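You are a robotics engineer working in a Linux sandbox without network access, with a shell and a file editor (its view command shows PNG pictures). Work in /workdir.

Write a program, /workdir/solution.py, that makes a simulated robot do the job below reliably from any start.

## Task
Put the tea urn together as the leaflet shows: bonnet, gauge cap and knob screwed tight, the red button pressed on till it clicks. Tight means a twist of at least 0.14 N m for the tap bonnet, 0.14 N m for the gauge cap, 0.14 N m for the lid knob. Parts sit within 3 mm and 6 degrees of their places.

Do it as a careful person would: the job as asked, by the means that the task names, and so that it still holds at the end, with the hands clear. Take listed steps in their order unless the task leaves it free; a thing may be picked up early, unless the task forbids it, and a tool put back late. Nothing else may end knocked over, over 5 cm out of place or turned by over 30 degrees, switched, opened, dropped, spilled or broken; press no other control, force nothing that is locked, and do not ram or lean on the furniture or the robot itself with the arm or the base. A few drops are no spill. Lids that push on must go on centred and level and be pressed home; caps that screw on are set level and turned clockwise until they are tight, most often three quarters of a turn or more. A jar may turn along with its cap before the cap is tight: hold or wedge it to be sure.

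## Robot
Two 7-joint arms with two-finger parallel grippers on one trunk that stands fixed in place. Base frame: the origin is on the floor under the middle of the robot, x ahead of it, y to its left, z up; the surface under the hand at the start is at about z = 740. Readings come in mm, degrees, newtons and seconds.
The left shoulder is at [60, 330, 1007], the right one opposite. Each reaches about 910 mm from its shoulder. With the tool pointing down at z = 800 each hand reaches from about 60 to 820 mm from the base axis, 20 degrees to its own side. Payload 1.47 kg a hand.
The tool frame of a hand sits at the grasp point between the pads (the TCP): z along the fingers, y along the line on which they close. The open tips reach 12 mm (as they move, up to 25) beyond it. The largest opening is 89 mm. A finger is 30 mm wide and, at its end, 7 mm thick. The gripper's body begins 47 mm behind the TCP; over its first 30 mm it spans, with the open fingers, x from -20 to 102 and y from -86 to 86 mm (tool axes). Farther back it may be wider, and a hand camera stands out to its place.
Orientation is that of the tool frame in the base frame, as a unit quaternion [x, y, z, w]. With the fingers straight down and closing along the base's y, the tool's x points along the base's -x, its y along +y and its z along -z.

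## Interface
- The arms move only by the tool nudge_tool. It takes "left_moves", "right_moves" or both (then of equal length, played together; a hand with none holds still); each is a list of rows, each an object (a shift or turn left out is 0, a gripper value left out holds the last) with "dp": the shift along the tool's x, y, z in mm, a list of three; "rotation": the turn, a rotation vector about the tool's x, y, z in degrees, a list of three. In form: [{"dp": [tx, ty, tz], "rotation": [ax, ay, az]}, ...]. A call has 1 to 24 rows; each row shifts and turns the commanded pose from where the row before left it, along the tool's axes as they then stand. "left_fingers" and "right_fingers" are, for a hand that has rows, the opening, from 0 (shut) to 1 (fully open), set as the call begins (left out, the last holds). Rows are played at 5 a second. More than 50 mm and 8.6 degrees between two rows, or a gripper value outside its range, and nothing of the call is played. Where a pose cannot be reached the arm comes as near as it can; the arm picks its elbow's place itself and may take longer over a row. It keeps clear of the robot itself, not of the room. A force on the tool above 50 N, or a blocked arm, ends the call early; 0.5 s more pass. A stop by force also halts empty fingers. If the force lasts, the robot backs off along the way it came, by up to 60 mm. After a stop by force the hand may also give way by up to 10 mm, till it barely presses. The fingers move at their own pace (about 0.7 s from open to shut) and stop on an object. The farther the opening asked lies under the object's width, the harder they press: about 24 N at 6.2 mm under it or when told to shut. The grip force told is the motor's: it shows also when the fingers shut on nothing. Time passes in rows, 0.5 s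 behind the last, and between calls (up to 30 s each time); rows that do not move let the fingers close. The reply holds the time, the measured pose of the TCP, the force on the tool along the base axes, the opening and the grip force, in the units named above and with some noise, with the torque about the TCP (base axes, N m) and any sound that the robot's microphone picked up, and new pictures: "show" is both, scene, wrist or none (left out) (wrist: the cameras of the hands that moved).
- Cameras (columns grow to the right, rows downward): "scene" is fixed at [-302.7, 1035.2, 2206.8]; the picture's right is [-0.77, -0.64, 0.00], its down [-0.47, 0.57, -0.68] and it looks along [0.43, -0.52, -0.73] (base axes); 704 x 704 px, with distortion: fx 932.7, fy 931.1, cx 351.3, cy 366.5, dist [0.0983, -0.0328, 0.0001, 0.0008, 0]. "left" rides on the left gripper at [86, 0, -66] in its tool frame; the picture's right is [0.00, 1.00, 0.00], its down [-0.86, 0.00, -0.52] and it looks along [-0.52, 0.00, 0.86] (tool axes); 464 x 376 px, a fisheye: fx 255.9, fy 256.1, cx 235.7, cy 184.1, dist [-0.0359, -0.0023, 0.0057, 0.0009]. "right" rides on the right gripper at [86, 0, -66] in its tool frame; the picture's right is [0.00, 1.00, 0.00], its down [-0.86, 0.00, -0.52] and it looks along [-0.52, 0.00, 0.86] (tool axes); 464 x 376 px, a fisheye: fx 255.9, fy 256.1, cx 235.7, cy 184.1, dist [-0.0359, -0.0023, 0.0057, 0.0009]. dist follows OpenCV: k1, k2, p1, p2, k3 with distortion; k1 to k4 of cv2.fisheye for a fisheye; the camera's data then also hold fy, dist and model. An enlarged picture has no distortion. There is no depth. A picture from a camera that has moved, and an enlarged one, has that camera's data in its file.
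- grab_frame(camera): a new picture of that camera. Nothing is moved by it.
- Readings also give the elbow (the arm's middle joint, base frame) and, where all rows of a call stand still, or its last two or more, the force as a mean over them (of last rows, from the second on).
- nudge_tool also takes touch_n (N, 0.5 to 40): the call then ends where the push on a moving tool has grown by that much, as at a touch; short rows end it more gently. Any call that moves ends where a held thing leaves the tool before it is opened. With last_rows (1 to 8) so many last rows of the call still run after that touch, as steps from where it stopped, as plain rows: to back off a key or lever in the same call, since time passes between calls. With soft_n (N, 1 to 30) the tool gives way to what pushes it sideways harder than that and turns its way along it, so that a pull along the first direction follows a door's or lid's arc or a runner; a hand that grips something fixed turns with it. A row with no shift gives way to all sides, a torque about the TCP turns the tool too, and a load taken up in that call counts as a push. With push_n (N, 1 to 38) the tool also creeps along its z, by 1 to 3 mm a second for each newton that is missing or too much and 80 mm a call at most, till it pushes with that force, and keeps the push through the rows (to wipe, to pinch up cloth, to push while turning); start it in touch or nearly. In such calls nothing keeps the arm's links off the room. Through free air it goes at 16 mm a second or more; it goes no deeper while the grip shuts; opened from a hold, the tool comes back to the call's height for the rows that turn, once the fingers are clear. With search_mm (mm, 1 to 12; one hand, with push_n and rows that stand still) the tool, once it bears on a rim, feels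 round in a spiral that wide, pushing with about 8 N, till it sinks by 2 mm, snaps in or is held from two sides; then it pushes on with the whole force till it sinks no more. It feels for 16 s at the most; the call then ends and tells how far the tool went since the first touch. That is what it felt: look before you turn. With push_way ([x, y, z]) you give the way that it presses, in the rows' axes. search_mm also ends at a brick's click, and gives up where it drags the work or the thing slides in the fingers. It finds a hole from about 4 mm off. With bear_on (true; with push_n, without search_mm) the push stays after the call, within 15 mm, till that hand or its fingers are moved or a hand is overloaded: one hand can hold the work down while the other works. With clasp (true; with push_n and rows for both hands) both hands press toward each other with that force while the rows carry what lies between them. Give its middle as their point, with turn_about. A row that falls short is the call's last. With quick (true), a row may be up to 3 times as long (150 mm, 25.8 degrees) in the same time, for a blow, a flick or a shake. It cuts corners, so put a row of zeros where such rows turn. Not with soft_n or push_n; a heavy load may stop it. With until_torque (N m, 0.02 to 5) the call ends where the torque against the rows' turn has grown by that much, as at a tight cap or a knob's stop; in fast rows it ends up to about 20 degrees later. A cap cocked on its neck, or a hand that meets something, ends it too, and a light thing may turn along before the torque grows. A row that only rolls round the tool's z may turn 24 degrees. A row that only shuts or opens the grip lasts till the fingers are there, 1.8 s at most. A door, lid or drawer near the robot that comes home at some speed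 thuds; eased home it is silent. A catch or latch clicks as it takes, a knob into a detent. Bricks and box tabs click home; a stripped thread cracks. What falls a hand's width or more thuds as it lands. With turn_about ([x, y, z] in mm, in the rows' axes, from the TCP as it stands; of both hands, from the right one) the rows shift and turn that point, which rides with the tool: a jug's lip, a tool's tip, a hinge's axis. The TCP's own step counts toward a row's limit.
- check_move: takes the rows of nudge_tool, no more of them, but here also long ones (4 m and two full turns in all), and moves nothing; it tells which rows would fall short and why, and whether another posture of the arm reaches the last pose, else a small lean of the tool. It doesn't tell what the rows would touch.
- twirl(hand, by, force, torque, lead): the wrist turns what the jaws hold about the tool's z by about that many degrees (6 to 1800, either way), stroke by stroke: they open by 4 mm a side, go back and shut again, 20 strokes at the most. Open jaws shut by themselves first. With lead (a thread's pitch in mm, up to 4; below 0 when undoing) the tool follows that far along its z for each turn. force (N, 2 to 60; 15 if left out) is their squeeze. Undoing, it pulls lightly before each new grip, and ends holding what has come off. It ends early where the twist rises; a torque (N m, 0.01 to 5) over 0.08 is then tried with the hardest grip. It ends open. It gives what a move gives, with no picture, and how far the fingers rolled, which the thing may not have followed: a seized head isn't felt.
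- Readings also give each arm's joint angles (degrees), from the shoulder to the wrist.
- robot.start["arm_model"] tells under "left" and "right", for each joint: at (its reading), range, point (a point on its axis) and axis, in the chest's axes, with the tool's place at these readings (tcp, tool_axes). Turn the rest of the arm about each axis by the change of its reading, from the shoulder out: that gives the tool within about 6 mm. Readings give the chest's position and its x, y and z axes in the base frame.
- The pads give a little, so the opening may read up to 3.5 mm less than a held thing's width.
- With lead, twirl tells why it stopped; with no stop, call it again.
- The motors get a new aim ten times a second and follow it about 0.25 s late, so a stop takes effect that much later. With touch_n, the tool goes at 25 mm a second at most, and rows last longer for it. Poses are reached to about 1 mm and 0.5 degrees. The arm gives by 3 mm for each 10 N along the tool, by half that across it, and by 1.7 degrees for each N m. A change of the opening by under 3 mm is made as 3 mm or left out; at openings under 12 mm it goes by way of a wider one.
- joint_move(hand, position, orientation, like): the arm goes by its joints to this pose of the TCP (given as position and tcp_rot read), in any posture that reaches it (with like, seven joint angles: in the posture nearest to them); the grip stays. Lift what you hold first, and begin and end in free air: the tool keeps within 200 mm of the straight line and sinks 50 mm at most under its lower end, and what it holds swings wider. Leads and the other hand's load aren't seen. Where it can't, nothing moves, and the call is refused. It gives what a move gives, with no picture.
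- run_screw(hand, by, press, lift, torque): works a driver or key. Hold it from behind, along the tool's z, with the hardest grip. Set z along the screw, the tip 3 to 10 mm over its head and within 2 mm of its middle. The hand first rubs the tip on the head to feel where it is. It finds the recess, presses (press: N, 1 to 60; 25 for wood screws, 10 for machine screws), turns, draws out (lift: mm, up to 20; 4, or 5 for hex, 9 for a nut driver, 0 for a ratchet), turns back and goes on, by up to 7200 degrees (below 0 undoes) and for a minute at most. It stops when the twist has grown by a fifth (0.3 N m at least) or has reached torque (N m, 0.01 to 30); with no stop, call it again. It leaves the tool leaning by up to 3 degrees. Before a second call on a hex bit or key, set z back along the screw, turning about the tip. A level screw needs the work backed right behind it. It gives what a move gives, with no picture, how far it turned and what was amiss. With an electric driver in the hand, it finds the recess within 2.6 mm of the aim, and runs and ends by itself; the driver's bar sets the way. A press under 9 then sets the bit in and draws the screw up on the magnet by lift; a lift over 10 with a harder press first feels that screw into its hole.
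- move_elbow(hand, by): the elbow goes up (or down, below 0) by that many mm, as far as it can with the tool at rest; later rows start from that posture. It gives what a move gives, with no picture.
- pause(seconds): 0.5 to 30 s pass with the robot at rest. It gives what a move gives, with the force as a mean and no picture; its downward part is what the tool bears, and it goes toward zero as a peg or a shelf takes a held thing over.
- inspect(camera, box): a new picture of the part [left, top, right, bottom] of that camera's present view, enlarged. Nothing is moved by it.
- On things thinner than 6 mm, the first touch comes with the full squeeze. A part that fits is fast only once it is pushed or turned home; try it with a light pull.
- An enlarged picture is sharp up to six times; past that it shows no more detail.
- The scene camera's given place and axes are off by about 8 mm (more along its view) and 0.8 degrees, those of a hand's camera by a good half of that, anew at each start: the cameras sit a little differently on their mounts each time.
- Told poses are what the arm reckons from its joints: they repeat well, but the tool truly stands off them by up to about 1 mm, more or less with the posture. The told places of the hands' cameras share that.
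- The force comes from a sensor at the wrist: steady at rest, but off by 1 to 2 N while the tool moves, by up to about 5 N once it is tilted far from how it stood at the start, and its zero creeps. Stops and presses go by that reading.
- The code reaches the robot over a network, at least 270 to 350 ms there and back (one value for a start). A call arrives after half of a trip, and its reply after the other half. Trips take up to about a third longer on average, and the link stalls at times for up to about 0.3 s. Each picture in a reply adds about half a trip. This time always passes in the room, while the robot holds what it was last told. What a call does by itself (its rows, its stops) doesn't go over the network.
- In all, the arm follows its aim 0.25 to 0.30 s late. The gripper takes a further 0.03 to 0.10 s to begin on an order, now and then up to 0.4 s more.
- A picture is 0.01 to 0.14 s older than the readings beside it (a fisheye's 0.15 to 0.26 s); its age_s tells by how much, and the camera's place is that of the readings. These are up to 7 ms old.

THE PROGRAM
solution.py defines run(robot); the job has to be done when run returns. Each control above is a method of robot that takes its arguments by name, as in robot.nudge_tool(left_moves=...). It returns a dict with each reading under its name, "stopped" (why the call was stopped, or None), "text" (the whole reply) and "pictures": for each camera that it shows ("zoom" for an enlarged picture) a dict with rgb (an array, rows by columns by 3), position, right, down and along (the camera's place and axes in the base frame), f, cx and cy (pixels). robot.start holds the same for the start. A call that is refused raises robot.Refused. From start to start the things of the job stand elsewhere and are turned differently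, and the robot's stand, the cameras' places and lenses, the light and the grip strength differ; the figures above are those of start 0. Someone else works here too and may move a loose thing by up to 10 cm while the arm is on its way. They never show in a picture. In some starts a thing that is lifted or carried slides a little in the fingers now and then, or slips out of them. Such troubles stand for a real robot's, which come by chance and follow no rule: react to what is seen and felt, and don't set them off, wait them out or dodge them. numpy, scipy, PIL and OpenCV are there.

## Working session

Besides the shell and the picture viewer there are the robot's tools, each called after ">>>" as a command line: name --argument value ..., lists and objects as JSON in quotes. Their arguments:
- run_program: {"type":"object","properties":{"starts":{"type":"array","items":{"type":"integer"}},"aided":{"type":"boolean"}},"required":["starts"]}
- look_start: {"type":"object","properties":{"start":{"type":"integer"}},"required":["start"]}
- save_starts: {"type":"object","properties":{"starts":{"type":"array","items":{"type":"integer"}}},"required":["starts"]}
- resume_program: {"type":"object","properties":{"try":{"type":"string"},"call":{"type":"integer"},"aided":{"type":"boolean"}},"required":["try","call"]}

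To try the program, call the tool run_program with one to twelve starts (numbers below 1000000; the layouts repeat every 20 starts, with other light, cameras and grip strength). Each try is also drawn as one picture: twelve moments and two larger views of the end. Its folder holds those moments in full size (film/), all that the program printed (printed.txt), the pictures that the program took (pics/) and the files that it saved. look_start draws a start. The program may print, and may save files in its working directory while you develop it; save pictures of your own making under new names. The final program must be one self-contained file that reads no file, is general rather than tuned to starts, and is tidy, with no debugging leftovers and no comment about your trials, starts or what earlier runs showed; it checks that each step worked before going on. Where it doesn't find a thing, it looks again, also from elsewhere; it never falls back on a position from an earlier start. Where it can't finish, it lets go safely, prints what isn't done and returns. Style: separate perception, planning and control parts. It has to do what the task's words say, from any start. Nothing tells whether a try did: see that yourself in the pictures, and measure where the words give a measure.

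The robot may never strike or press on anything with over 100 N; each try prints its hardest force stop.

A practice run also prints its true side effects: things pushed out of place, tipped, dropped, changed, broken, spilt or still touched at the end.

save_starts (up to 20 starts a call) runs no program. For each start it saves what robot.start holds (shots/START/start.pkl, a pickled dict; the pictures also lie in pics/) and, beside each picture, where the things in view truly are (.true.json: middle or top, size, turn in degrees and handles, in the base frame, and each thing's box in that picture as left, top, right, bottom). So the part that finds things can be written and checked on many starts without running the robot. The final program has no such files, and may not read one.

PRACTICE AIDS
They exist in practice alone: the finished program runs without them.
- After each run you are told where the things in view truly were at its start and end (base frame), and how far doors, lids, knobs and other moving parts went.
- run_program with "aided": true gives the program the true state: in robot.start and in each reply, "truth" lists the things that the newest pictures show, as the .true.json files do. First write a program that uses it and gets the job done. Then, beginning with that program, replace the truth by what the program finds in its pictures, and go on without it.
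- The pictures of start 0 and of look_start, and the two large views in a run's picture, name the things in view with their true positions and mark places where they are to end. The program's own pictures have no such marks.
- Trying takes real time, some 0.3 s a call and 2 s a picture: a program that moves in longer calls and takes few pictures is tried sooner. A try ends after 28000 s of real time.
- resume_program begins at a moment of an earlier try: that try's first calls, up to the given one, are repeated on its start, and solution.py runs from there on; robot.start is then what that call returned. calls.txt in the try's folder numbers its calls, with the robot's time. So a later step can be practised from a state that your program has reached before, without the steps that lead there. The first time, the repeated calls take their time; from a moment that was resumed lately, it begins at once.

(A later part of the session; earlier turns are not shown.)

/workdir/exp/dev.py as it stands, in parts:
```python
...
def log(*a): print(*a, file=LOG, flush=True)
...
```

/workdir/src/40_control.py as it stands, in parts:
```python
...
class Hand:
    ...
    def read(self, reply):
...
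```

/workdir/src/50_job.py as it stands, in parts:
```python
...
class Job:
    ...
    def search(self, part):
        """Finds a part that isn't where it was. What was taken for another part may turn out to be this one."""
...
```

```bash
cd /workdir && n=$(grep -n "plan gauge tube" runs/025_start55/log.txt | head -1 | cut -d: -f1); sed -n "$((n)),$((n+75))p" runs/025_start55/log.txt | cut -c1-200 | tr -s ' '
```

```text
plan gauge tube right pitch 12 -> 12 yaw -180 -> 80 risk 2 cost 11 tilt 0 final
#316 586s nudge r 3 p [ 421.1 50.7 1061.5] yaw -9.8 f [-0.1 0.4 0. ] m [-0.07 -0.02 0. ] gap 31.0 0.1 
#317 590s joint r 0 p [ 610.9 -281.1 1062.3] yaw 179.9 f [ 0.2 -0.5 0.1] m [ 0.08 0.03 -0.01] gap 31.0 0.1 
#318 591s nudge r 3 p [ 610.6 -280.8 953.5] yaw -179.9 f [ 0.1 -0.6 0.7] m [ 0.1 -0.01 -0.01] gap 31.0 0.0 
#319 grab_frame right 
 fit 38 at [ 609.4 -281.23 745. ] d [-0.6 0.27 0. ] [0. 0. 0.] sup 0.74
#320 595s nudge r 10 {'touch_n': 4.0} p [ 609.7 -281. 912.6] yaw -180.0 f [-0.2 -0.7 0.2] m [ 0.1 -0.03 -0.01] gap 31.0 0.0 
#321 596s nudge r 1 {'right_fingers': 0.0} p [ 609.7 -281. 913. ] yaw -179.9 f [ 0.1 -0.5 0.2] m [0.1 0. 0. ] gap 11.9 28.1 
 gap 11.9 28.1 [ 0.1 -0.5 0.2]
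#322 597s nudge r 3 p [ 609.6 -280.9 952.6] yaw -180.0 f [ 0.3 -0.7 -0.3] m [ 0.11 0.05 -0.01] gap 11.9 27.6 
 carrying ['60', '275', '275']
#323 599s nudge r 1 p [ 609.6 -281.1 968.1] yaw -180.0 f [ 0.1 -0.7 0.2] m [ 0.1 0.01 -0.01] gap 11.9 27.7 
#324 601s joint r 0 p [ 614. -190.9 967.6] yaw 140.3 f [ 0.3 -0.5 -0.3] m [0.08 0.04 0. ] gap 11.9 27.5 
#325 603s joint r 0 p [ 572.1 -76.7 1183.5] yaw 88.9 f [-0.4 0. -0.6] m [ 0.01 -0.05 0. ] gap 11.9 27.4 
#326 604s joint r 0 p [ 560.3 -59.8 1183.1] yaw 80.1 f [-0.6 0. -0.2] m [ 0. -0.08 -0.01] gap 11.9 27.5 
#327 605s nudge r 1 p [ 560.6 -59.6 1181.7] yaw 80.3 f [-0.4 0.4 -0.2] m [-0.05 -0.06 -0.01] gap 11.9 28.2 
 carried [ 2.89 -0.07 -3.9 0.1 1.22 -0.02 -0.75]
#328 606s nudge r 1 p [ 560.6 -59.7 1181.6] yaw 80.3 f [-0.5 0.2 -0.2] m [-0.03 -0.06 -0.01] gap 11.9 27.7 
#329 inspect right 
 fit 39 at [ 561.36 -59.36 1013.73] d [ 0.78 -0.06 0.13] [-0.22 0.28 -0. ] sup 0.78
 fit 40 at [ 561.06 -60.04 1015.4 ] d [0.05 0.12 1.8 ] [-0. -0.28 -0. ] sup 0.83
 fit 41 at [ 561.17 -60.11 1015.53] d [-0.05 -0.12 0.13] [-0.08 -0.05 0. ] sup 0.83
 inhand gauge tube 0.78 0.83 [0. 0. 1.93] [-0.08 -0.33 -0. ]
 askew [ 0.52 -0.09 0. ] slid 1.0
 fit 42 at [560.88 50.09 740. ] d [ 0.48 -0.1 0. ] [0. 0. 0.] sup 0.97
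 fit 43 at [561.63 50.23 740. ] d [0.99 0.09 0. ] [0. 0. 0.] sup 1.00
 held [ 561.58 -58.72 1091.23] tilt 0.6
#330 609s nudge r 1 p [ 560.8 -61.9 1175.4] yaw 80.3 f [-0.5 0.1 -0.1] m [-0.01 -0.05 -0.01] gap 11.9 27.7 
#331 615s nudge r 24 {'touch_n': 3.5} p [ 560.4 -62.1 1096.4] yaw 80.3 f [-0.7 0.4 0. ] m [ 0.03 -0.07 -0.01] gap 11.9 27.9 
#332 619s nudge r 16 {'touch_n': 3.5} p [ 559.6 -61.8 1042.3] yaw 80.3 f [ 0. 3.2 -1.1] m [ 0.1 -0.12 -0.01] gap 11.9 27.9 STOP in row 16 (right hand): touch; 's line, as far along as the tool got
#333 620s nudge r 4 {'touch_n': 3.5} p [ 559.5 -61.7 1037.4] yaw 80.4 f [-1.1 4.4 1.1] m [ 0.06 -0.06 -0.01] gap 11.9 27.5 
 gate 256.0 (0, 0) False [561.05 -58.6 129.56] [-1.1 4.4 1.1]
#334 623s nudge r 10 {'touch_n': 3.5} p [ 559.8 -61.6 1035.8] yaw 80.5 f [-0.7 3.5 -0.1] m [ 0.13 -0.06 -0.01] gap 11.9 27.2 STOP in row 7 (right hand): touch; 's line, as far along as the tool got
#335 624s nudge r 9 {'touch_n': 3.5} p [ 559.6 -61.7 1035.8] yaw 80.6 f [-0.5 3. 0.5] m [ 0.06 -0.02 0. ] gap 11.9 28.1 STOP in row 5 (right hand): touch; 's line, as far along as the tool got
 gate 125.0 (0, 0) True [561.47 -58.41 127.97] [-0.5 3. 0.5]
#336 626s nudge r 1 p [ 559.5 -61.6 1036.2] yaw 80.3 f [ 0. 4.8 -1.7] m [ 0.12 -0.09 -0.01] gap 11.9 27.8 
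#337 628s nudge r 10 {'touch_n': 3.5} p [ 559.8 -61.3 1035.8] yaw 80.4 f [-0.6 3.6 -0.1] m [ 0.05 -0.08 -0.01] gap 11.9 28.0 STOP in row 5 (right hand): touch; 's line, as far along as the tool got
#338 629s nudge r 9 {'touch_n': 3.5} p [ 559.8 -61.3 1035.8] yaw 80.4 f [-0.5 2.9 0.2] m [ 0.13 -0.06 -0.01] gap 11.9 28.2 STOP in row 5 (right hand): touch; 's line, as far along as the tool got
 gate 125.0 (-1, 0) True [560.97 -59.88 127.94] [-0.5 2.9 0.2]
#339 630s nudge r 1 p [ 559.4 -61.6 1036.6] yaw 80.4 f [-0.4 4.3 -1.4] m [ 0.17 -0.14 -0.01] gap 11.9 28.1 
#340 632s nudge r 10 {'touch_n': 3.5} p [ 559.3 -62.1 1035.9] yaw 80.5 f [-0.5 3.7 0.5] m [ 0.1 -0.11 -0.02] gap 11.9 28.0 STOP in row 4 (right hand): touch; 's line, as far along as the tool got
#341 634s nudge r 9 {'touch_n': 3.5} p [ 559.2 -62.1 1035.9] yaw 80.5 f [-0.6 3.5 0.6] m [ 0.08 -0.12 -0.02] gap 11.9 28.1 STOP in row 5 (right hand): touch; 's line, as far along as the tool got
 gate 125.0 (1, 0) True [561.53 -58.38 128.08] [-0.6 3.5 0.6]
#342 635s nudge r 1 p [ 559.1 -62.2 1036.1] yaw 80.6 f [ 0.3 5.1 -1.6] m [ 0.14 -0.13 -0.01] gap 11.9 28.0 
#343 636s nudge r 10 {'touch_n': 3.5} p [ 559.1 -61.7 1035.9] yaw 80.2 f [-0.3 3.7 0.4] m [ 0.07 -0.1 -0.02] gap 11.9 27.7 STOP in row 4 (right hand): touch; 's line, as far along as the tool got
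#344 638s nudge r 10 {'touch_n': 3.5} p [ 559.1 -61.7 1035.9] yaw 80.2 f [-0.3 3.1 0.6] m [ 0.11 -0.07 -0.01] gap 11.9 27.5 STOP in row 5 (right hand): touch; 's line, as far along as the tool got
 gate 125.0 (-0.5, -0.9) True [561.66 -59.9 128.06] [-0.3 3.1 0.6]
#345 640s nudge r 1 p [ 559.1 -61.7 1036.5] yaw 80.1 f [ 0. 3.5 -1.3] m [ 0.1 -0.09 -0.01] gap 11.9 28.2 
#346 641s nudge r 10 {'touch_n': 3.5} p [ 559.8 -62.4 1035.7] yaw 80.0 f [-1.3 3.3 0.4] m [ 0.08 -0.15 -0.03] gap 11.9 27.7 STOP in row 4 (right hand): touch; 's line, as far along as the tool got
#347 643s nudge r 9 {'touch_n': 3.5} p [ 559.8 -62.4 1035.7] yaw 80.0 f [-1.1 3. 0.5] m [ 0.08 -0.1 -0.02] gap 11.9 27.8 STOP in row 5 (right hand): touch; 's line, as far along as the tool got
 gate 125.0 (0.5, 0.9) True [560.58 -59. 127.86] [-1.1 3. 0.5]
#348 644s nudge r 1 p [ 559.5 -62.2 1036.6] yaw 80.0 f [-1. 3.2 -1.1] m [ 0.11 -0.14 -0.02] gap 11.9 27.8 
#349 646s nudge r 10 {'touch_n': 3.5} p [ 559.6 -61.9 1035.7] yaw 80.1 f [-0.9 2.9 0.7] m [ 0.09 -0.1 -0.02] gap 11.9 28.3 STOP in row 4 (right hand): touch; 's line, as far along as the tool got
#350 648s nudge r 9 {'touch_n': 3.5} p [ 559.6 -61.9 1035.7] yaw 80.1 f [-0.9 3. 0.4] m [ 0.07 -0.09 -0.02] gap 11.9 28.0 STOP in row 5 (right hand): touch; 's line, as far along as the tool got
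 gate 125.0 (-0.5, 0.9) True [560.57 -59.25 127.85] [-0.9 3. 0.4]
#351 649s nudge r 1 p [ 559.6 -62.3 1036.5] yaw 80.1 f [-0.5 3.2 -1. ] m [ 0.1 -0.11 -0.02] gap 11.9 28.0 
#352 650s nudge r 10 {'touch_n': 3.5} p [ 558.9 -62.1 1035.7] yaw 80.3 f [-0.3 3.3 1.3] m [ 0.02 -0.07 -0.01] gap 11.9 27.6 STOP in row 3 (right hand): touch; 's line, as far along as the tool got
#353 652s nudge r 9 {'touch_n': 3.5} p [ 558.9 -62.1 1035.7] yaw 80.3 f [-0.3 3.2 1. ] m [ 0.05 -0.08 -0.01] gap 11.9 27.7 STOP in row 4 (right hand): touch; 's line, as far along as the tool got
 gate 125.0 (0.5, -0.9) True [561.6 -58.87 127.88] [-0.3 3.2 1. ]
#354 653s nudge r 1 p [ 558.8 -62.3 1035.9] yaw 80.4 f [ 0.4 4.7 -1.3] m [ 0.15 -0.14 -0.01] gap 11.9 27.8 
#355 655s nudge r 10 {'touch_n': 3.5} p [ 559.4 -61.6 1035.8] yaw 80.4 f [-0.7 2.8 0.5] m [ 0.12 -0.07 0. ] gap 11.9 28.5 STOP in row 5 (right hand): touch; 's line, as far along as the tool got
#356 657s nudge r 10 {'touch_n': 3.5} p [ 559.3 -61.6 1035.8] yaw 80.4 f [-0.6 2.9 0.5] m [ 0.11 -0.07 -0.01] gap 11.9 27.4 STOP in row 6 (right hand): touch; 's line, as far along as the tool got
 gate 125.0 (-2, 0) True [560.82 -61.63 127.93] [-0.6 2.9 0.5]
#357 658s nudge r 1 p [ 559.1 -61.5 1036.3] yaw 80.4 f [ 0.1 3.2 -1.3] m [ 0.14 -0.08 -0.01] gap 11.9 28.1 
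#358 660s nudge r 10 {'touch_n': 3.5} p [ 558.9 -62.6 1035.7] yaw 80.6 f [-0.5 3.4 1.2] m [ 0.02 -0.08 -0.02] gap 11.9 27.9 STOP in row 4 (right hand): touch; 's line, as far along as the tool got
#359 662s nudge r 9 {'touch_n': 3.5} p [ 558.8 -62.6 1035.7] yaw 80.6 f [-0.6 3.5 1.2] m [ 0.06 -0.13 -0.03] gap 11.9 27.8 STOP in row 5 (right hand): touch; 's line, as far along as the tool got
 gate 125.0 (2, 0) True [561.2 -58.38 127.9 ] [-0.6 3.5 1.2]
#360 663s nudge r 1 p [ 558.8 -62.7 1036. ] yaw 80.4 f [ 0.3 3.8 -0.8] m [ 0.11 -0.11 -0.02] gap 11.9 27.5 
#361 664s nudge r 10 {'touch_n': 3.5} p [ 559.4 -62.4 1035.7] yaw 80.4 f [-1.1 2.8 0.7] m [ 0.1 -0.04 -0.01] gap 11.9 27.6 STOP in row 4 (right hand): touch; 's line, as far along as the tool got
#362 666s nudge r 9 {'touch_n': 3.5} p [ 559.3 -62.4 1035.7] yaw 80.4 f [-0.8 2.9 0.7] m [ 0.11 -0.07 -0.01] gap 11.9 27.7 STOP in row 4 (right hand): touch; 's line, as far along as the tool got
 gate 125.0 (1.5, 0.9) True [560.18 -59.03 127.86] [-0.8 2.9 0.7]
#363 667s nudge r 1 p [ 559.5 -62.5 1036.2] yaw 80.4 f [-0.1 3.1 -1.3] m [ 0.13 -0.05 -0.01] gap 11.9 27.8 
#364 669s nudge r 10 {'touch_n': 3.5} p [ 559. -61.7 1035.8] yaw 80.6 f [-0.5 3.1 0.9] m [ 0.1 -0.08 0. ] gap 11.9 28.2 STOP in row 4 (right hand): touch; 's line, as far along as the tool got
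#365 671s nudge r 10 {'touch_n': 3.5} p [ 559.2 -61.7 1035.8] yaw 80.6 f [-1.1 2.7 0.7] m [ 0.1 -0.06 -0.01] gap 11.9 28.3 STOP in row 5 (right hand): touch; 's line, as far along as the tool got
 gate 125.0 (-1.5, -0.9) True [561.93 -62.06 127.95] [-1.1 2.7 0.7]
#366 672s nudge r 1 p [ 558.9 -61.7 1036.3] yaw 80.6 f [-0.3 3.1 -1.1] m [ 0.11 -0.05 -0.01] gap 11.9 27.9 
```

```bash
cd /workdir && python3 - <<'E'
import re,glob
for d in sorted(glob.glob('runs/025*')):
    L=open(d+'/log.txt').read().splitlines(); out=[]; last=None; base=None
    for l in L:
        m=re.search(r' p \[\s*(\S+)\s+(\S+)\s+([-\d.]+)\s*\].* f \[\s*(\S+)\s+(\S+)\s+([-\d.]+)',l)
        if m: last=[float(x) for x in m.groups()]
        if l.startswith('#') and 'pause' in l and base: out.append('P')
        if l.startswith('plan'): name=l.split()[2]; base=None
        if l.startswith('   window'): base=last[2]; out.append('\n   '+name)
        if l.startswith('   regrip'): out.append('%.1f'%(last[2]-base+float(l.split()[3])))
        if l.startswith('   stroke'): out.append('[%.0f]'%last[5])
    print(d[-2:],' '.join(out))
E
```

```text
52 
   bonnet [4] 0.4 [4] 0.6 [3] 1.7 [4] 2.3 P [3] -0.8 [4] -0.2 [3] -0.3 [2] 0.5 [3] 1.2 [3] P 1.9 [3] P P 2.9 [10] 0.2 [1] P 
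   cap [2] -0.3 [3] -0.1 [3] -0.3 [1] 
   knob [4] -0.1 [6] -0.7 [5] -1.9 [7] P 0.2 P P
53 
   bonnet [5] -0.3 [4] -0.7 [5] -1.1 [4] -1.8 [3] P 0.9 [4] -0.1 [4] -0.7 [5] -1.1 [3] P -0.1 [4] -0.7 [4] -0.6 [4] -1.6 [1] 
   cap [2] 0.2 [4] 0.4 [4] 0.4 [1] 
   knob [5] -0.5 [5] -1.5 [5] P 0.3 [8] -0.6 [1] P P
54 
   bonnet [3] 0.2 [3] 0.6 [3] 1.3 [2] 2.0 P [2] P -1.4 [2] -0.4 [2] -0.1 [2] P 0.4 [2] 0.6 [4] 0.8 [3] 1.4 [3] 1.8 [2] P 0.4 [2] P 
   cap [-1] P P 1.9 P [4] 0.8 [2] P 0.7 [2] P 
   knob [3] -0.1 [4] 1.0 [4] P P 1.9 [4] 1.1 [4] 1.6 [4] P 0.0 [4] 0.3 [1] 1.8 [6] P 0.7 [5] P P 0.5 P [6] P 0.8 P [7] P 0.5 P [5] P 0.0 P [5] P -0.5 [1] P P
55 
   bonnet [3] 0.3 [4] 0.9 [4] 2.0 [4] P 1.2 [2] 1.7 [4] P 2.7 [6] 0.4 [4] 1.3 [4] 1.8 [4] P 0.9 [3] 1.5 [4] 1.7 [0]
56 
   bonnet [4] -0.3 [4] -0.8 [6] P -0.9 [5] P -0.3 [4] 0.0 [5] P 0.3 [5] -0.6 [3] -0.6 [4] -1.2 [5] P 0.2 [5] -0.7 [5] P -1.1 [0] [0] 
   cap [3] -0.1 [3] 0.0 [4] 0.0 [0] 
   knob [4] 0.1 [6] -1.0 [5] P -1.7 [8] P -0.1 P [1]
57 
   bonnet [3] 0.3 [2] 0.2 [0] 1.6 [3] P 0.6 [2] 0.8 [2] 1.6 [2] P 1.9 P [3] -1.2 [2] -0.6 [2] P 0.5 [4] 0.4 [3] 0.8 [1] P 
   cap [3] 0.1 [2] 0.2 [1] 0.2 [-1] 
   knob [2] 0.0 [3] -1.3 [3] -1.8 [5] P -1.9 [3] P P
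58 
   bonnet [2] 0.1 [2] 1.1 [2] 1.8 [3] 2.0 [4] P 0.8 [2] 1.2 [3] P 1.9 [3] P 2.0 [-1] P [10] P 0.7 [2] 1.1 [3] 1.9 [-1] 
   cap [1] 0.3 [2] 0.6 [-0] 1.8 [2] 
   knob [3] 0.3 [4] -1.0 [3] -1.2 [7] P 0.3 P [-0] P P
59 
   bonnet [3] 0.2 [2] 0.6 [0] 1.5 [1] P 2.1 [4] -0.1 [-0] 0.7 [2] P 1.6 [2] P 0.0 [-0] 0.8 [3] 1.4 P [2] -1.4 [-0] -1.0 [1] 
   cap [-0] 0.5 [3] -0.1 [2] -0.3 [0] P 
   knob [3] 1.5 [3] P 3.5 P [12] P 1.5 P [13] P 0.6 P [1] P P
60 
   bonnet [4] 0.2 [4] 1.1 [2] P 1.9 [6] 0.7 [3] 1.2 [3] 1.6 [4] P -0.4 [4] 0.7 [3] 1.4 [3] 1.9 [3] P 2.6 [7] 1.0 [1] P 
   cap [3] 1.3 [4] 1.0 [3] 0.6 [1] 
   knob [4] -0.2 [4] P -0.6 [5] P -1.6 [7] P 0.6 P [1] P P
61 
   bonnet [2] 0.7 [2] 1.1 [2] 1.5 [1] P 0.7 [3] 1.4 [3] 1.7 [2] P 2.0 [4] 1.0 [3] 1.8 [2] 1.6 [2] P 0.6 [2] 1.0 [3] 0.9 [-0] 
   cap [2] -0.2 [3] 0.0 [4] -0.7 [1] 
   knob [4] -0.0 [4] -0.7 [4] -0.7 [9] P -0.4 P [0] P P
62 
   bonnet [3] -0.3 [4] -0.3 [3] -1.2 [3] P 0.1 [3] 0.2 [4] -0.6 [5] -0.8 [5] P 0.6 [3] 0.1 [4] -0.8 [4] P -1.5 [0] -0.2 [4] -0.3 [0] 
   cap [2] -0.1 [3] 0.4 [3] -0.3 [0] [1] 
   knob [3] -0.2 [3] -0.9 [3] P 0.2 P [6] P 0.1 P [0] P P P P
63 
   bonnet [3] 0.2 [3] 1.0 [4] 1.7 [4] P 1.9 [-0] [7] 0.8 [2] 1.3 [3] 1.8 [4] P 2.3 [7] 0.7 [4] 0.7 [4] 1.1 [4] P 1.8 [4] P 0.2 [3] 0.7 [0] P 
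   cap [2] 0.1 [3] -0.0 [3] 0.4 [0] 
   knob [2] 0.2 [2] 1.3 P [2] -1.1 P [4] P 0.9 P [1] P P
```

```bash
cd /workdir && ls && wc -l src/*
```

```text
__pycache__
exp
pics
runs
shots
solution.py
src
src_old1
src_old2
src_old3
src_old4
src_old5
src_old6
src_old7
src_old8
start0
tools
view
   262 src/00_geometry.py
   264 src/10_models.py
   468 src/20_perception.py
   614 src/30_planning.py
   201 src/40_control.py
   180 src/45_grip.py
   382 src/50_job.py
  2371 total
```

```bash
cd /workdir && cat src/40_control.py
```

```text
# ======================================================================================
# Control: one hand with its camera
# ======================================================================================

GIVE = np.array([0.15, 0.15, 0.33])   # mm by which an arm that points down gives for each newton


class Trouble(Exception):
    """A step did not work out; the text says what was seen or felt."""


class Impasse(Exception):
    """There is no safe way to go on."""


class Hand:
    """Moves one arm and keeps its latest readings."""

    def __init__(self, robot, side):
        self.robot, self.side, self.arm = robot, side, Arm(robot.start, side)
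        self.sounds = []
        self.read(robot.start)
        self.aim = self.pose
        self.mount = np.eye(4)
        picture = robot.start["pictures"][side]
        self.lens = View(picture, picture["position"], self.mount)
        self.camera = inverse(self.pose) @ self.lens.told

    def read(self, reply):
        def reading(name):
            return np.array(reply[f"{self.side}_{name}"], float)

        self.pose = shift(*reading("position"))
        self.pose[:3, :3] = Rotation.from_quat(reading("tcp_rot")).as_matrix()
        self.force, self.moment, self.joints = reading("contact_force"), reading("moment"), reading("joint angles")
        self.gap, self.squeeze = float(reading("finger_gap")), float(reading("finger_force"))
        self.stopped = reply["stopped"]
        self.sounds += [line for line in reply["text"].splitlines() if line.startswith("heard")]

    @property
    def falls_short(self):
        return mismatch(self.aim, self.pose) > 1.8 + 0.4 * norm(self.force)

    def call(self, control, **arguments):
        try:
            return getattr(self.robot, control)(**arguments)
        except self.robot.Refused as refusal:
            raise Trouble(f"the robot refused {control}: {refusal}") from refusal

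    def play(self, poses, opening=None, **options):
        """Goes through the poses, a row each. Tells whether something stopped it."""
        if opening is not None:
            options[f"{self.side}_fingers"] = float(np.clip(opening / FULL_OPENING, 0, 1))
        for first in range(0, len(poses), 24):
            path = [self.aim, *poses[first:first + 24]]
            steps = [inverse(before) @ after for before, after in zip(path, path[1:])]
            rows = [{"dp": place_of(step).tolist(), "rotation": rotation_of(step).tolist()} for step in steps]
            self.read(self.call("nudge_tool", **{f"{self.side}_moves": rows}, **options))
            self.aim = path[-1]
            if self.stopped:
                between = [blend(*pair, share) for pair in zip(path, path[1:]) for share in np.linspace(0, 1, 11)]
                self.aim = min(between, key=lambda pose: mismatch(pose, self.pose))
            elif self.falls_short:
                self.rest()
            if self.falls_short:
                self.aim = self.pose
            if self.stopped and "left the tool" in self.stopped:
                raise Trouble("it slipped out of the fingers")
            if self.stopped:
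                return True
        return False

    def glide(self, poses, **options):
        """Goes through poses at which nothing should be in the way."""
        if self.play(poses, **options):
            raise Trouble(f"the {self.side} hand was stopped: {self.stopped}")

    def move(self, target, step=45.0):
        """Goes straight through free air."""
        for _ in range(3):
            self.glide(line(self.aim, target, step))
            if mismatch(target, self.aim) < 0.1:
                return
        raise Trouble(f"the {self.side} hand can't reach its pose")

    def feel(self, target, force=3.0, step=1.0):
        """Creeps towards a pose. Tells whether it touched something on the way."""
        return self.play(line(self.aim, target, step), touch_n=force)

    def probe(self, poses, force=3.5):
        """Follows the poses until something is in the way. A touch counts once it is felt twice at the same place."""
        touch = None
        while poses and self.play(poses, touch_n=force):
            if touch is not None and mismatch(touch, self.pose) < 0.8:
                return True
            touch, left = self.pose, mismatch(self.aim, poses[-1])
            poses = [pose for pose in poses if mismatch(pose, poses[-1]) < left - 0.3]
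            poses[:1] = line(self.aim, poses[0], 1.0) if poses else []
        return False

    def sink_to(self, target, slow):
        """Comes down to a pose, slowly for the last stretch, unless something is in the way."""
        near = shift(z=slow) @ target
        self.probe(line(self.aim, near, 4) + line(near, target, 1.0), 4.0)

    def feel_for_hole(self, width, force=8.0):
        """Bears down and feels round in a spiral until the held thing sinks."""
        down = (self.aim[:3, :3].T @ -UP).tolist()
        reply = self.call("nudge_tool", **{f"{self.side}_moves": [{"dp": [0, 0, 0]}] * 2}, push_n=force, search_mm=width, push_way=down)
        self.read(reply)
        self.aim = shift(*-self.force * GIVE) @ self.pose
        log('   searched', place_of(self.pose), self.force, reply['text'][-300:].replace('\n', ' / '))
        self.play([shift(z=0.3) @ self.pose])

    def swing(self, target, joints):
        """Goes by the joints. Where the robot finds no such way, the tool follows the same arc row by row."""
        try:
            self.read(self.robot.joint_move(hand=self.side, position=place_of(target).tolist(), like=joints.tolist(),
                                            orientation=Rotation.from_matrix(target[:3, :3]).as_quat().tolist()))
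        except self.robot.Refused:
            log('   refused', self.joints, joints, place_of(target), yaw_of(target))
            arc = [self.aim, *self.arm.arc(self.joints, joints)[1:-1], target]
            self.glide(retrace(arc, 45))
            return self.move(target)
        self.aim = self.pose if self.stopped else target
        if self.stopped:
            raise Trouble(f"the {self.side} arm was stopped: {self.stopped}")

    def set_fingers(self, opening):
        self.play([self.aim], opening)

    def twist(self, axis):
        """The torque that works against a clockwise turn about the upright through this point."""
        return float((self.moment + np.cross((place_of(self.pose) - axis) / 1000, self.force))[2])

    def rest(self, seconds=0.5):
        self.read(self.call("pause", seconds=seconds))

    def frame(self):
        return self.view(self.call("grab_frame", camera=self.side), self.side)

    def close_up(self, points, margin=8):
        """An enlarged picture around these points."""
        pixels = self.lens.pixels(apply(inverse(self.pose @ self.camera @ self.mount), points))
        size = np.array(self.lens.rgb.shape[1::-1])
        low, high = np.clip(pixels.min(axis=0), 0, size), np.clip(pixels.max(axis=0), 0, size)
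        half = np.clip((high - low).max() / 2 + margin, 58, size.min() / 2 - 1)
        middle = np.clip((low + high) / 2, half, size - half)
        box = [float(value) for value in (*(middle - half), *(middle + half))]
        return self.view(self.call("inspect", camera=self.side, box=box), "zoom")

    def view(self, reply, name):
        if f"{self.side}_position" in reply:
            self.read(reply)
        place = place_of(self.pose @ self.camera)
        return View(reply["pictures"][name], place, self.mount, [(gripper_shape(self.gap), self.pose)])

    def rise_to(self, height):
        if height > self.aim[2, 3] + 1:
            self.move(shift(z=height - self.aim[2, 3]) @ self.aim, 15)

    def reach(self, target):
        """Goes straight through free air, or by the joints where the arm's posture doesn't allow that."""
        try:
            self.move(target)
        except Trouble:
            joints = self.arm.solve(target, 1.0)
            if self.stopped or joints is None:
                raise
            self.swing(target, joints)

    def follow(self, route, opening=None):
        if route is None:
            raise Trouble(f"the {self.side} hand has no free way")
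        up, across, down = route
        for pose in up:
            self.reach(pose)
        for pose, joints in across:
            self.swing(pose, joints)
        if opening is not None and abs(self.gap - opening) > 3:
            self.set_fingers(opening)
        for pose in down:
            self.reach(pose)

    def travel(self, room, goal, opening=None):
        """Goes up, across at a safe height and down again to the goal."""
        self.follow(plan_route(self.arm, room, self.aim, self.body(), goal, self.body(opening)), opening)

    def carry(self, room, goal, load):
        """Takes a part to a goal low over the table, or by the high way where that can't be done."""
        body = np.vstack([self.body(), load])
        route = plan_carry(self.arm, room, self.aim, goal, body)
        log('   carrying', route and ['%.0f' % (apply(pose, body)[:, 2].min() - TABLE) for pose, _ in route[1]])
        self.follow(route or plan_route(self.arm, room, self.aim, body, goal, body))
        log('   carried', self.joints - self.arm.solve(self.aim, 0.0) if self.arm.solve(self.aim, 0.0) is not None else None)

    def body(self, opening=None):
        """Points all over the hand, in the tool frame."""
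        return hand_shape(self.gap if opening is None else opening).skin(20)
```

```bash
cd /workdir && cat src/45_grip.py
```

```text
class Grip:
    """A hand that holds a part, and what it can do with it."""

    def __init__(self, hand, part, held, width):
        self.hand, self.part, self.held, self.width = hand, part, held, width

    @property
    def pose(self):
        return self.hand.pose @ self.held

    @property
    def foot(self):
        return self.pose[2, 3] - TABLE

    @property
    def load(self):
        return apply(self.held, self.part.skin)

    @property
    def holds(self):
        return max(self.width - 4, 3.2) < self.hand.gap < self.width + 2.5 and self.hand.squeeze > 8

    def make_sure(self):
        if not self.holds:
            raise Trouble(f"the fingers don't hold the {self.part.name}: they stand at {self.hand.gap} mm")

    def tool_for(self, pose):
        return pose @ inverse(self.held)

    def let_go(self, play=8.0):
        self.hand.set_fingers(self.width + play)

    def pass_gate(self, facing, point, rest, end, fulcrum=None):
        """Lowers the part past a point, towards the height of the end. Where it meets an edge, it tries beside it."""
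        hand, level, touches = self.hand, point[2] - TABLE, []
        through = level - min(4.0, (level - rest) / 2)
        for count, peck in enumerate(SIDE_PECKS if self.part.oblong else PECKS):
            aim = point + apply(turn(z=facing), (*peck, 0))
            path = [self.tool_for(foot_pose(facing, aim, height, fulcrum)) for height in descent(level + 3, end, (level, rest))]
            hand.probe(line(hand.aim, path[0], 4) + path[1:])
            log('   gate', level, peck, bool(hand.stopped), place_of(self.pose) - (0, 0, TABLE), hand.force)
            self.make_sure()
            touches.append(self.foot)
            if self.part.thread and self.foot > through and count % 5 == 0:
                hand.feel_for_hole(3 + count // 5)
                aim[:2] = self.pose[:2, 3]
                if self.foot < max(touches) - 1.6:
                    hand.probe(line(hand.aim, shift(z=end - self.foot) @ hand.aim, 1.0))
                log('   sunk', place_of(self.pose) - (0, 0, TABLE), hand.force)
            if self.foot < through or self.foot < min(max(touches) - 1.6, rest + 2):
                return aim
            hand.move(shift(z=max(level + 3 - self.foot, 2)) @ hand.aim)
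        raise Trouble(f"the {self.part.name} meets something {min(touches):.0f} mm above the table")

    def lower(self, facing, points):
        """Lowers the part through all its gates, which lie at these points, until it rests."""
        part, last = self.part, None
        ends = [gate.level + 3 for gate in part.gates[1:]] + [part.rest - (0 if part.drop else 6)]
        for point, end in zip(points, ends):
            last = self.pass_gate(facing, point, part.rest, end, last if last is not None and last[2] - point[2] > 60 else None)

    def hinge_in(self, facing, point):
        """Lowers the near end into a tray, draws it against the tray's near wall and then lets the far end down."""
        hand, ahead, depth = self.hand, turn(z=facing)[:3, 0], point[2] - TABLE - 6
        tipped = Grip(hand, self.part, self.held @ about((self.part.skin[:, 0].min(), 0, 0), turn(y=7)), self.width)
        inside = tipped.pass_gate(facing, point + 3.5 * ahead, self.part.rest, depth)
        drawn = foot_pose(facing, inside - 6.5 * ahead, depth)
        hand.probe(line(hand.aim, tipped.tool_for(drawn), 1.5))
        hand.probe(line(hand.aim, self.tool_for(drawn), 1.5, 1.0))
        hand.probe(line(hand.aim, shift(z=self.part.rest - 6 - self.foot) @ hand.aim, 1.0))
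        log('   hinged', place_of(self.pose) - (0, 0, TABLE), hand.force)

    def slide_to(self, site):
        """Slides the part ahead until it meets its stop, which has to be at its site."""
        ahead = site[:3, 0]
        way, lifted = (place_of(site) - place_of(self.pose)) @ ahead + 8, shift(z=1) @ self.hand.aim
        met = self.hand.probe([lifted, *line(lifted, shift(*way * ahead) @ lifted, 1.0)])
        log('   slid', met, place_of(inverse(site) @ self.pose), self.hand.force)
        if not met or (place_of(site) - place_of(self.pose)) @ ahead > 2.5:
            raise Trouble(f"the {self.part.name} doesn't meet its stop where it should")
        self.hand.move(shift(*-ahead) @ self.hand.aim)

    def press(self, force):
        self.hand.feel(shift(z=-3 - force / 3) @ self.hand.aim, force, 0.5)
        log('   pressed', force, self.foot, self.hand.force, self.hand.sounds)
        self.hand.play([self.hand.pose])

    def is_fast(self):
        """Tries the part with a light pull."""
        start = self.hand.aim
        fast = self.hand.feel(shift(z=5) @ start, 4.0)
        log('   pull', fast, self.foot, self.hand.force)
        self.hand.feel(start, 4.0)
        return fast

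    def snap_on(self):
        """Presses the part down, harder each time, until it is heard to click."""
        for force in 16, 22, 30:
            if any("snap" in sound or "click" in sound for sound in self.hand.sounds):
                return
            self.press(force)
        if not self.is_fast():
            raise Trouble(f"the {self.part.name} doesn't click on")


class Screwing:
    """Turns a part that is held on its seat clockwise, stroke by stroke, until it is tight."""

    TIGHT = 0.21    # N m, with a margin over what is asked
    BEARING = 4.0   # N with which the hand bears on the part while that turns freely

    def __init__(self, grip, room):
        self.grip, self.hand, self.part = grip, grip.hand, grip.part
        self.axis, self.base = place_of(grip.pose), grip.hand.aim
        self.first, self.last = plan_stroke(self.hand.arm, room, self.part, self.base, self.axis)
        self.angle = self.sunk = self.turned = 0.0
        self.free_run = 360 * (self.part.thread - 1.3) / self.part.lead
        log('   window', self.first, self.last)

    def tool(self, angle, depth):
        return shift(z=-depth) @ about(self.axis, turn(z=angle)) @ self.base

    def go(self, angles, depth, **options):
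        """Turns through these angles, following the thread down from this depth."""
        poses = [self.tool(angle, depth + self.part.lead * (self.start - angle) / 360) for angle in angles]
        stopped = self.hand.play(poses, **options)
        reached = min(spaced(self.angle, angles[-1], 0.5), key=lambda angle: mismatch(self.tool(angle, depth), self.hand.aim))
        reached = reached if stopped else angles[-1]
        self.turned += self.angle - reached
        self.angle = reached
        return stopped

    def wring(self):
        """Turns on in small steps under the part's full push. Tells whether the twist came to be tight."""
        hand, depth = self.hand, GIVE[2] * self.part.push
        for step in range(12):
            self.go([self.angle - 1.5, self.angle - 3], self.sunk + depth)
            twist, push = hand.twist(self.axis) - self.idle_twist, hand.force[2] - self.idle_push
            log('   step', self.angle, 'tw %.3f' % twist, hand.force, 'z %.1f' % self.grip.foot)
            if twist > self.TIGHT or (step > 2 and twist < 0.1) or self.angle < self.last - 8:
                return twist > self.TIGHT
            depth += np.clip(0.5 * GIVE[2] * (self.part.push - push), -1, 0.4)
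        return False

    def stroke(self):
        """Turns as far as the hand can. Tells whether the part is tight."""
        hand, height = self.hand, self.hand.pose[2, 3]
        self.start, self.idle_twist, self.idle_push = self.angle, hand.twist(self.axis), hand.force[2]
        for _ in range(4):
            spare = max(0.0, self.free_run - self.turned)
            brisk = max(self.angle - spare, self.last) if tilt_of(self.base) > 175 else self.angle
            push = self.BEARING if spare > self.angle - self.last else self.part.push
            stopped = self.go([*spaced(self.angle, brisk, 18)[:-1], *spaced(brisk, self.last, 8.4)], self.sunk + GIVE[2] * push,
                              until_torque=0.13, quick=bool(brisk < self.angle))
            log('   stroke', stopped, self.angle, self.turned, 'z %.1f' % (hand.pose[2, 3] - height), 'tw %.3f %.3f' % (self.idle_twist, hand.twist(self.axis)), hand.force)
            if (stopped or hand.twist(self.axis) - self.idle_twist > 0.1) and self.wring():
                hand.play([hand.pose])
                return True
            if self.angle < self.last + 5:
                break
        self.sunk = min(self.sunk + height - hand.pose[2, 3], self.part.thread)
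        return False

    def regrip(self):
        """Lets go, turns back and takes hold again."""
        hand = self.hand
        hand.play([self.tool(self.angle, self.sunk)], self.part.width + 9)
        hand.glide([self.tool(angle, self.sunk) for angle in spaced(self.angle, self.first, 24)], quick=True)
        self.angle = self.first
        hand.set_fingers(0)
        log('   regrip', hand.gap, 'sunk %.2f' % self.sunk, hand.force)
        self.grip.make_sure()

    def run(self):
        while not self.stroke():
            if self.turned > self.free_run + 1200:
                raise Trouble(f"the {self.part.name} doesn't get tight")
            self.regrip()
```

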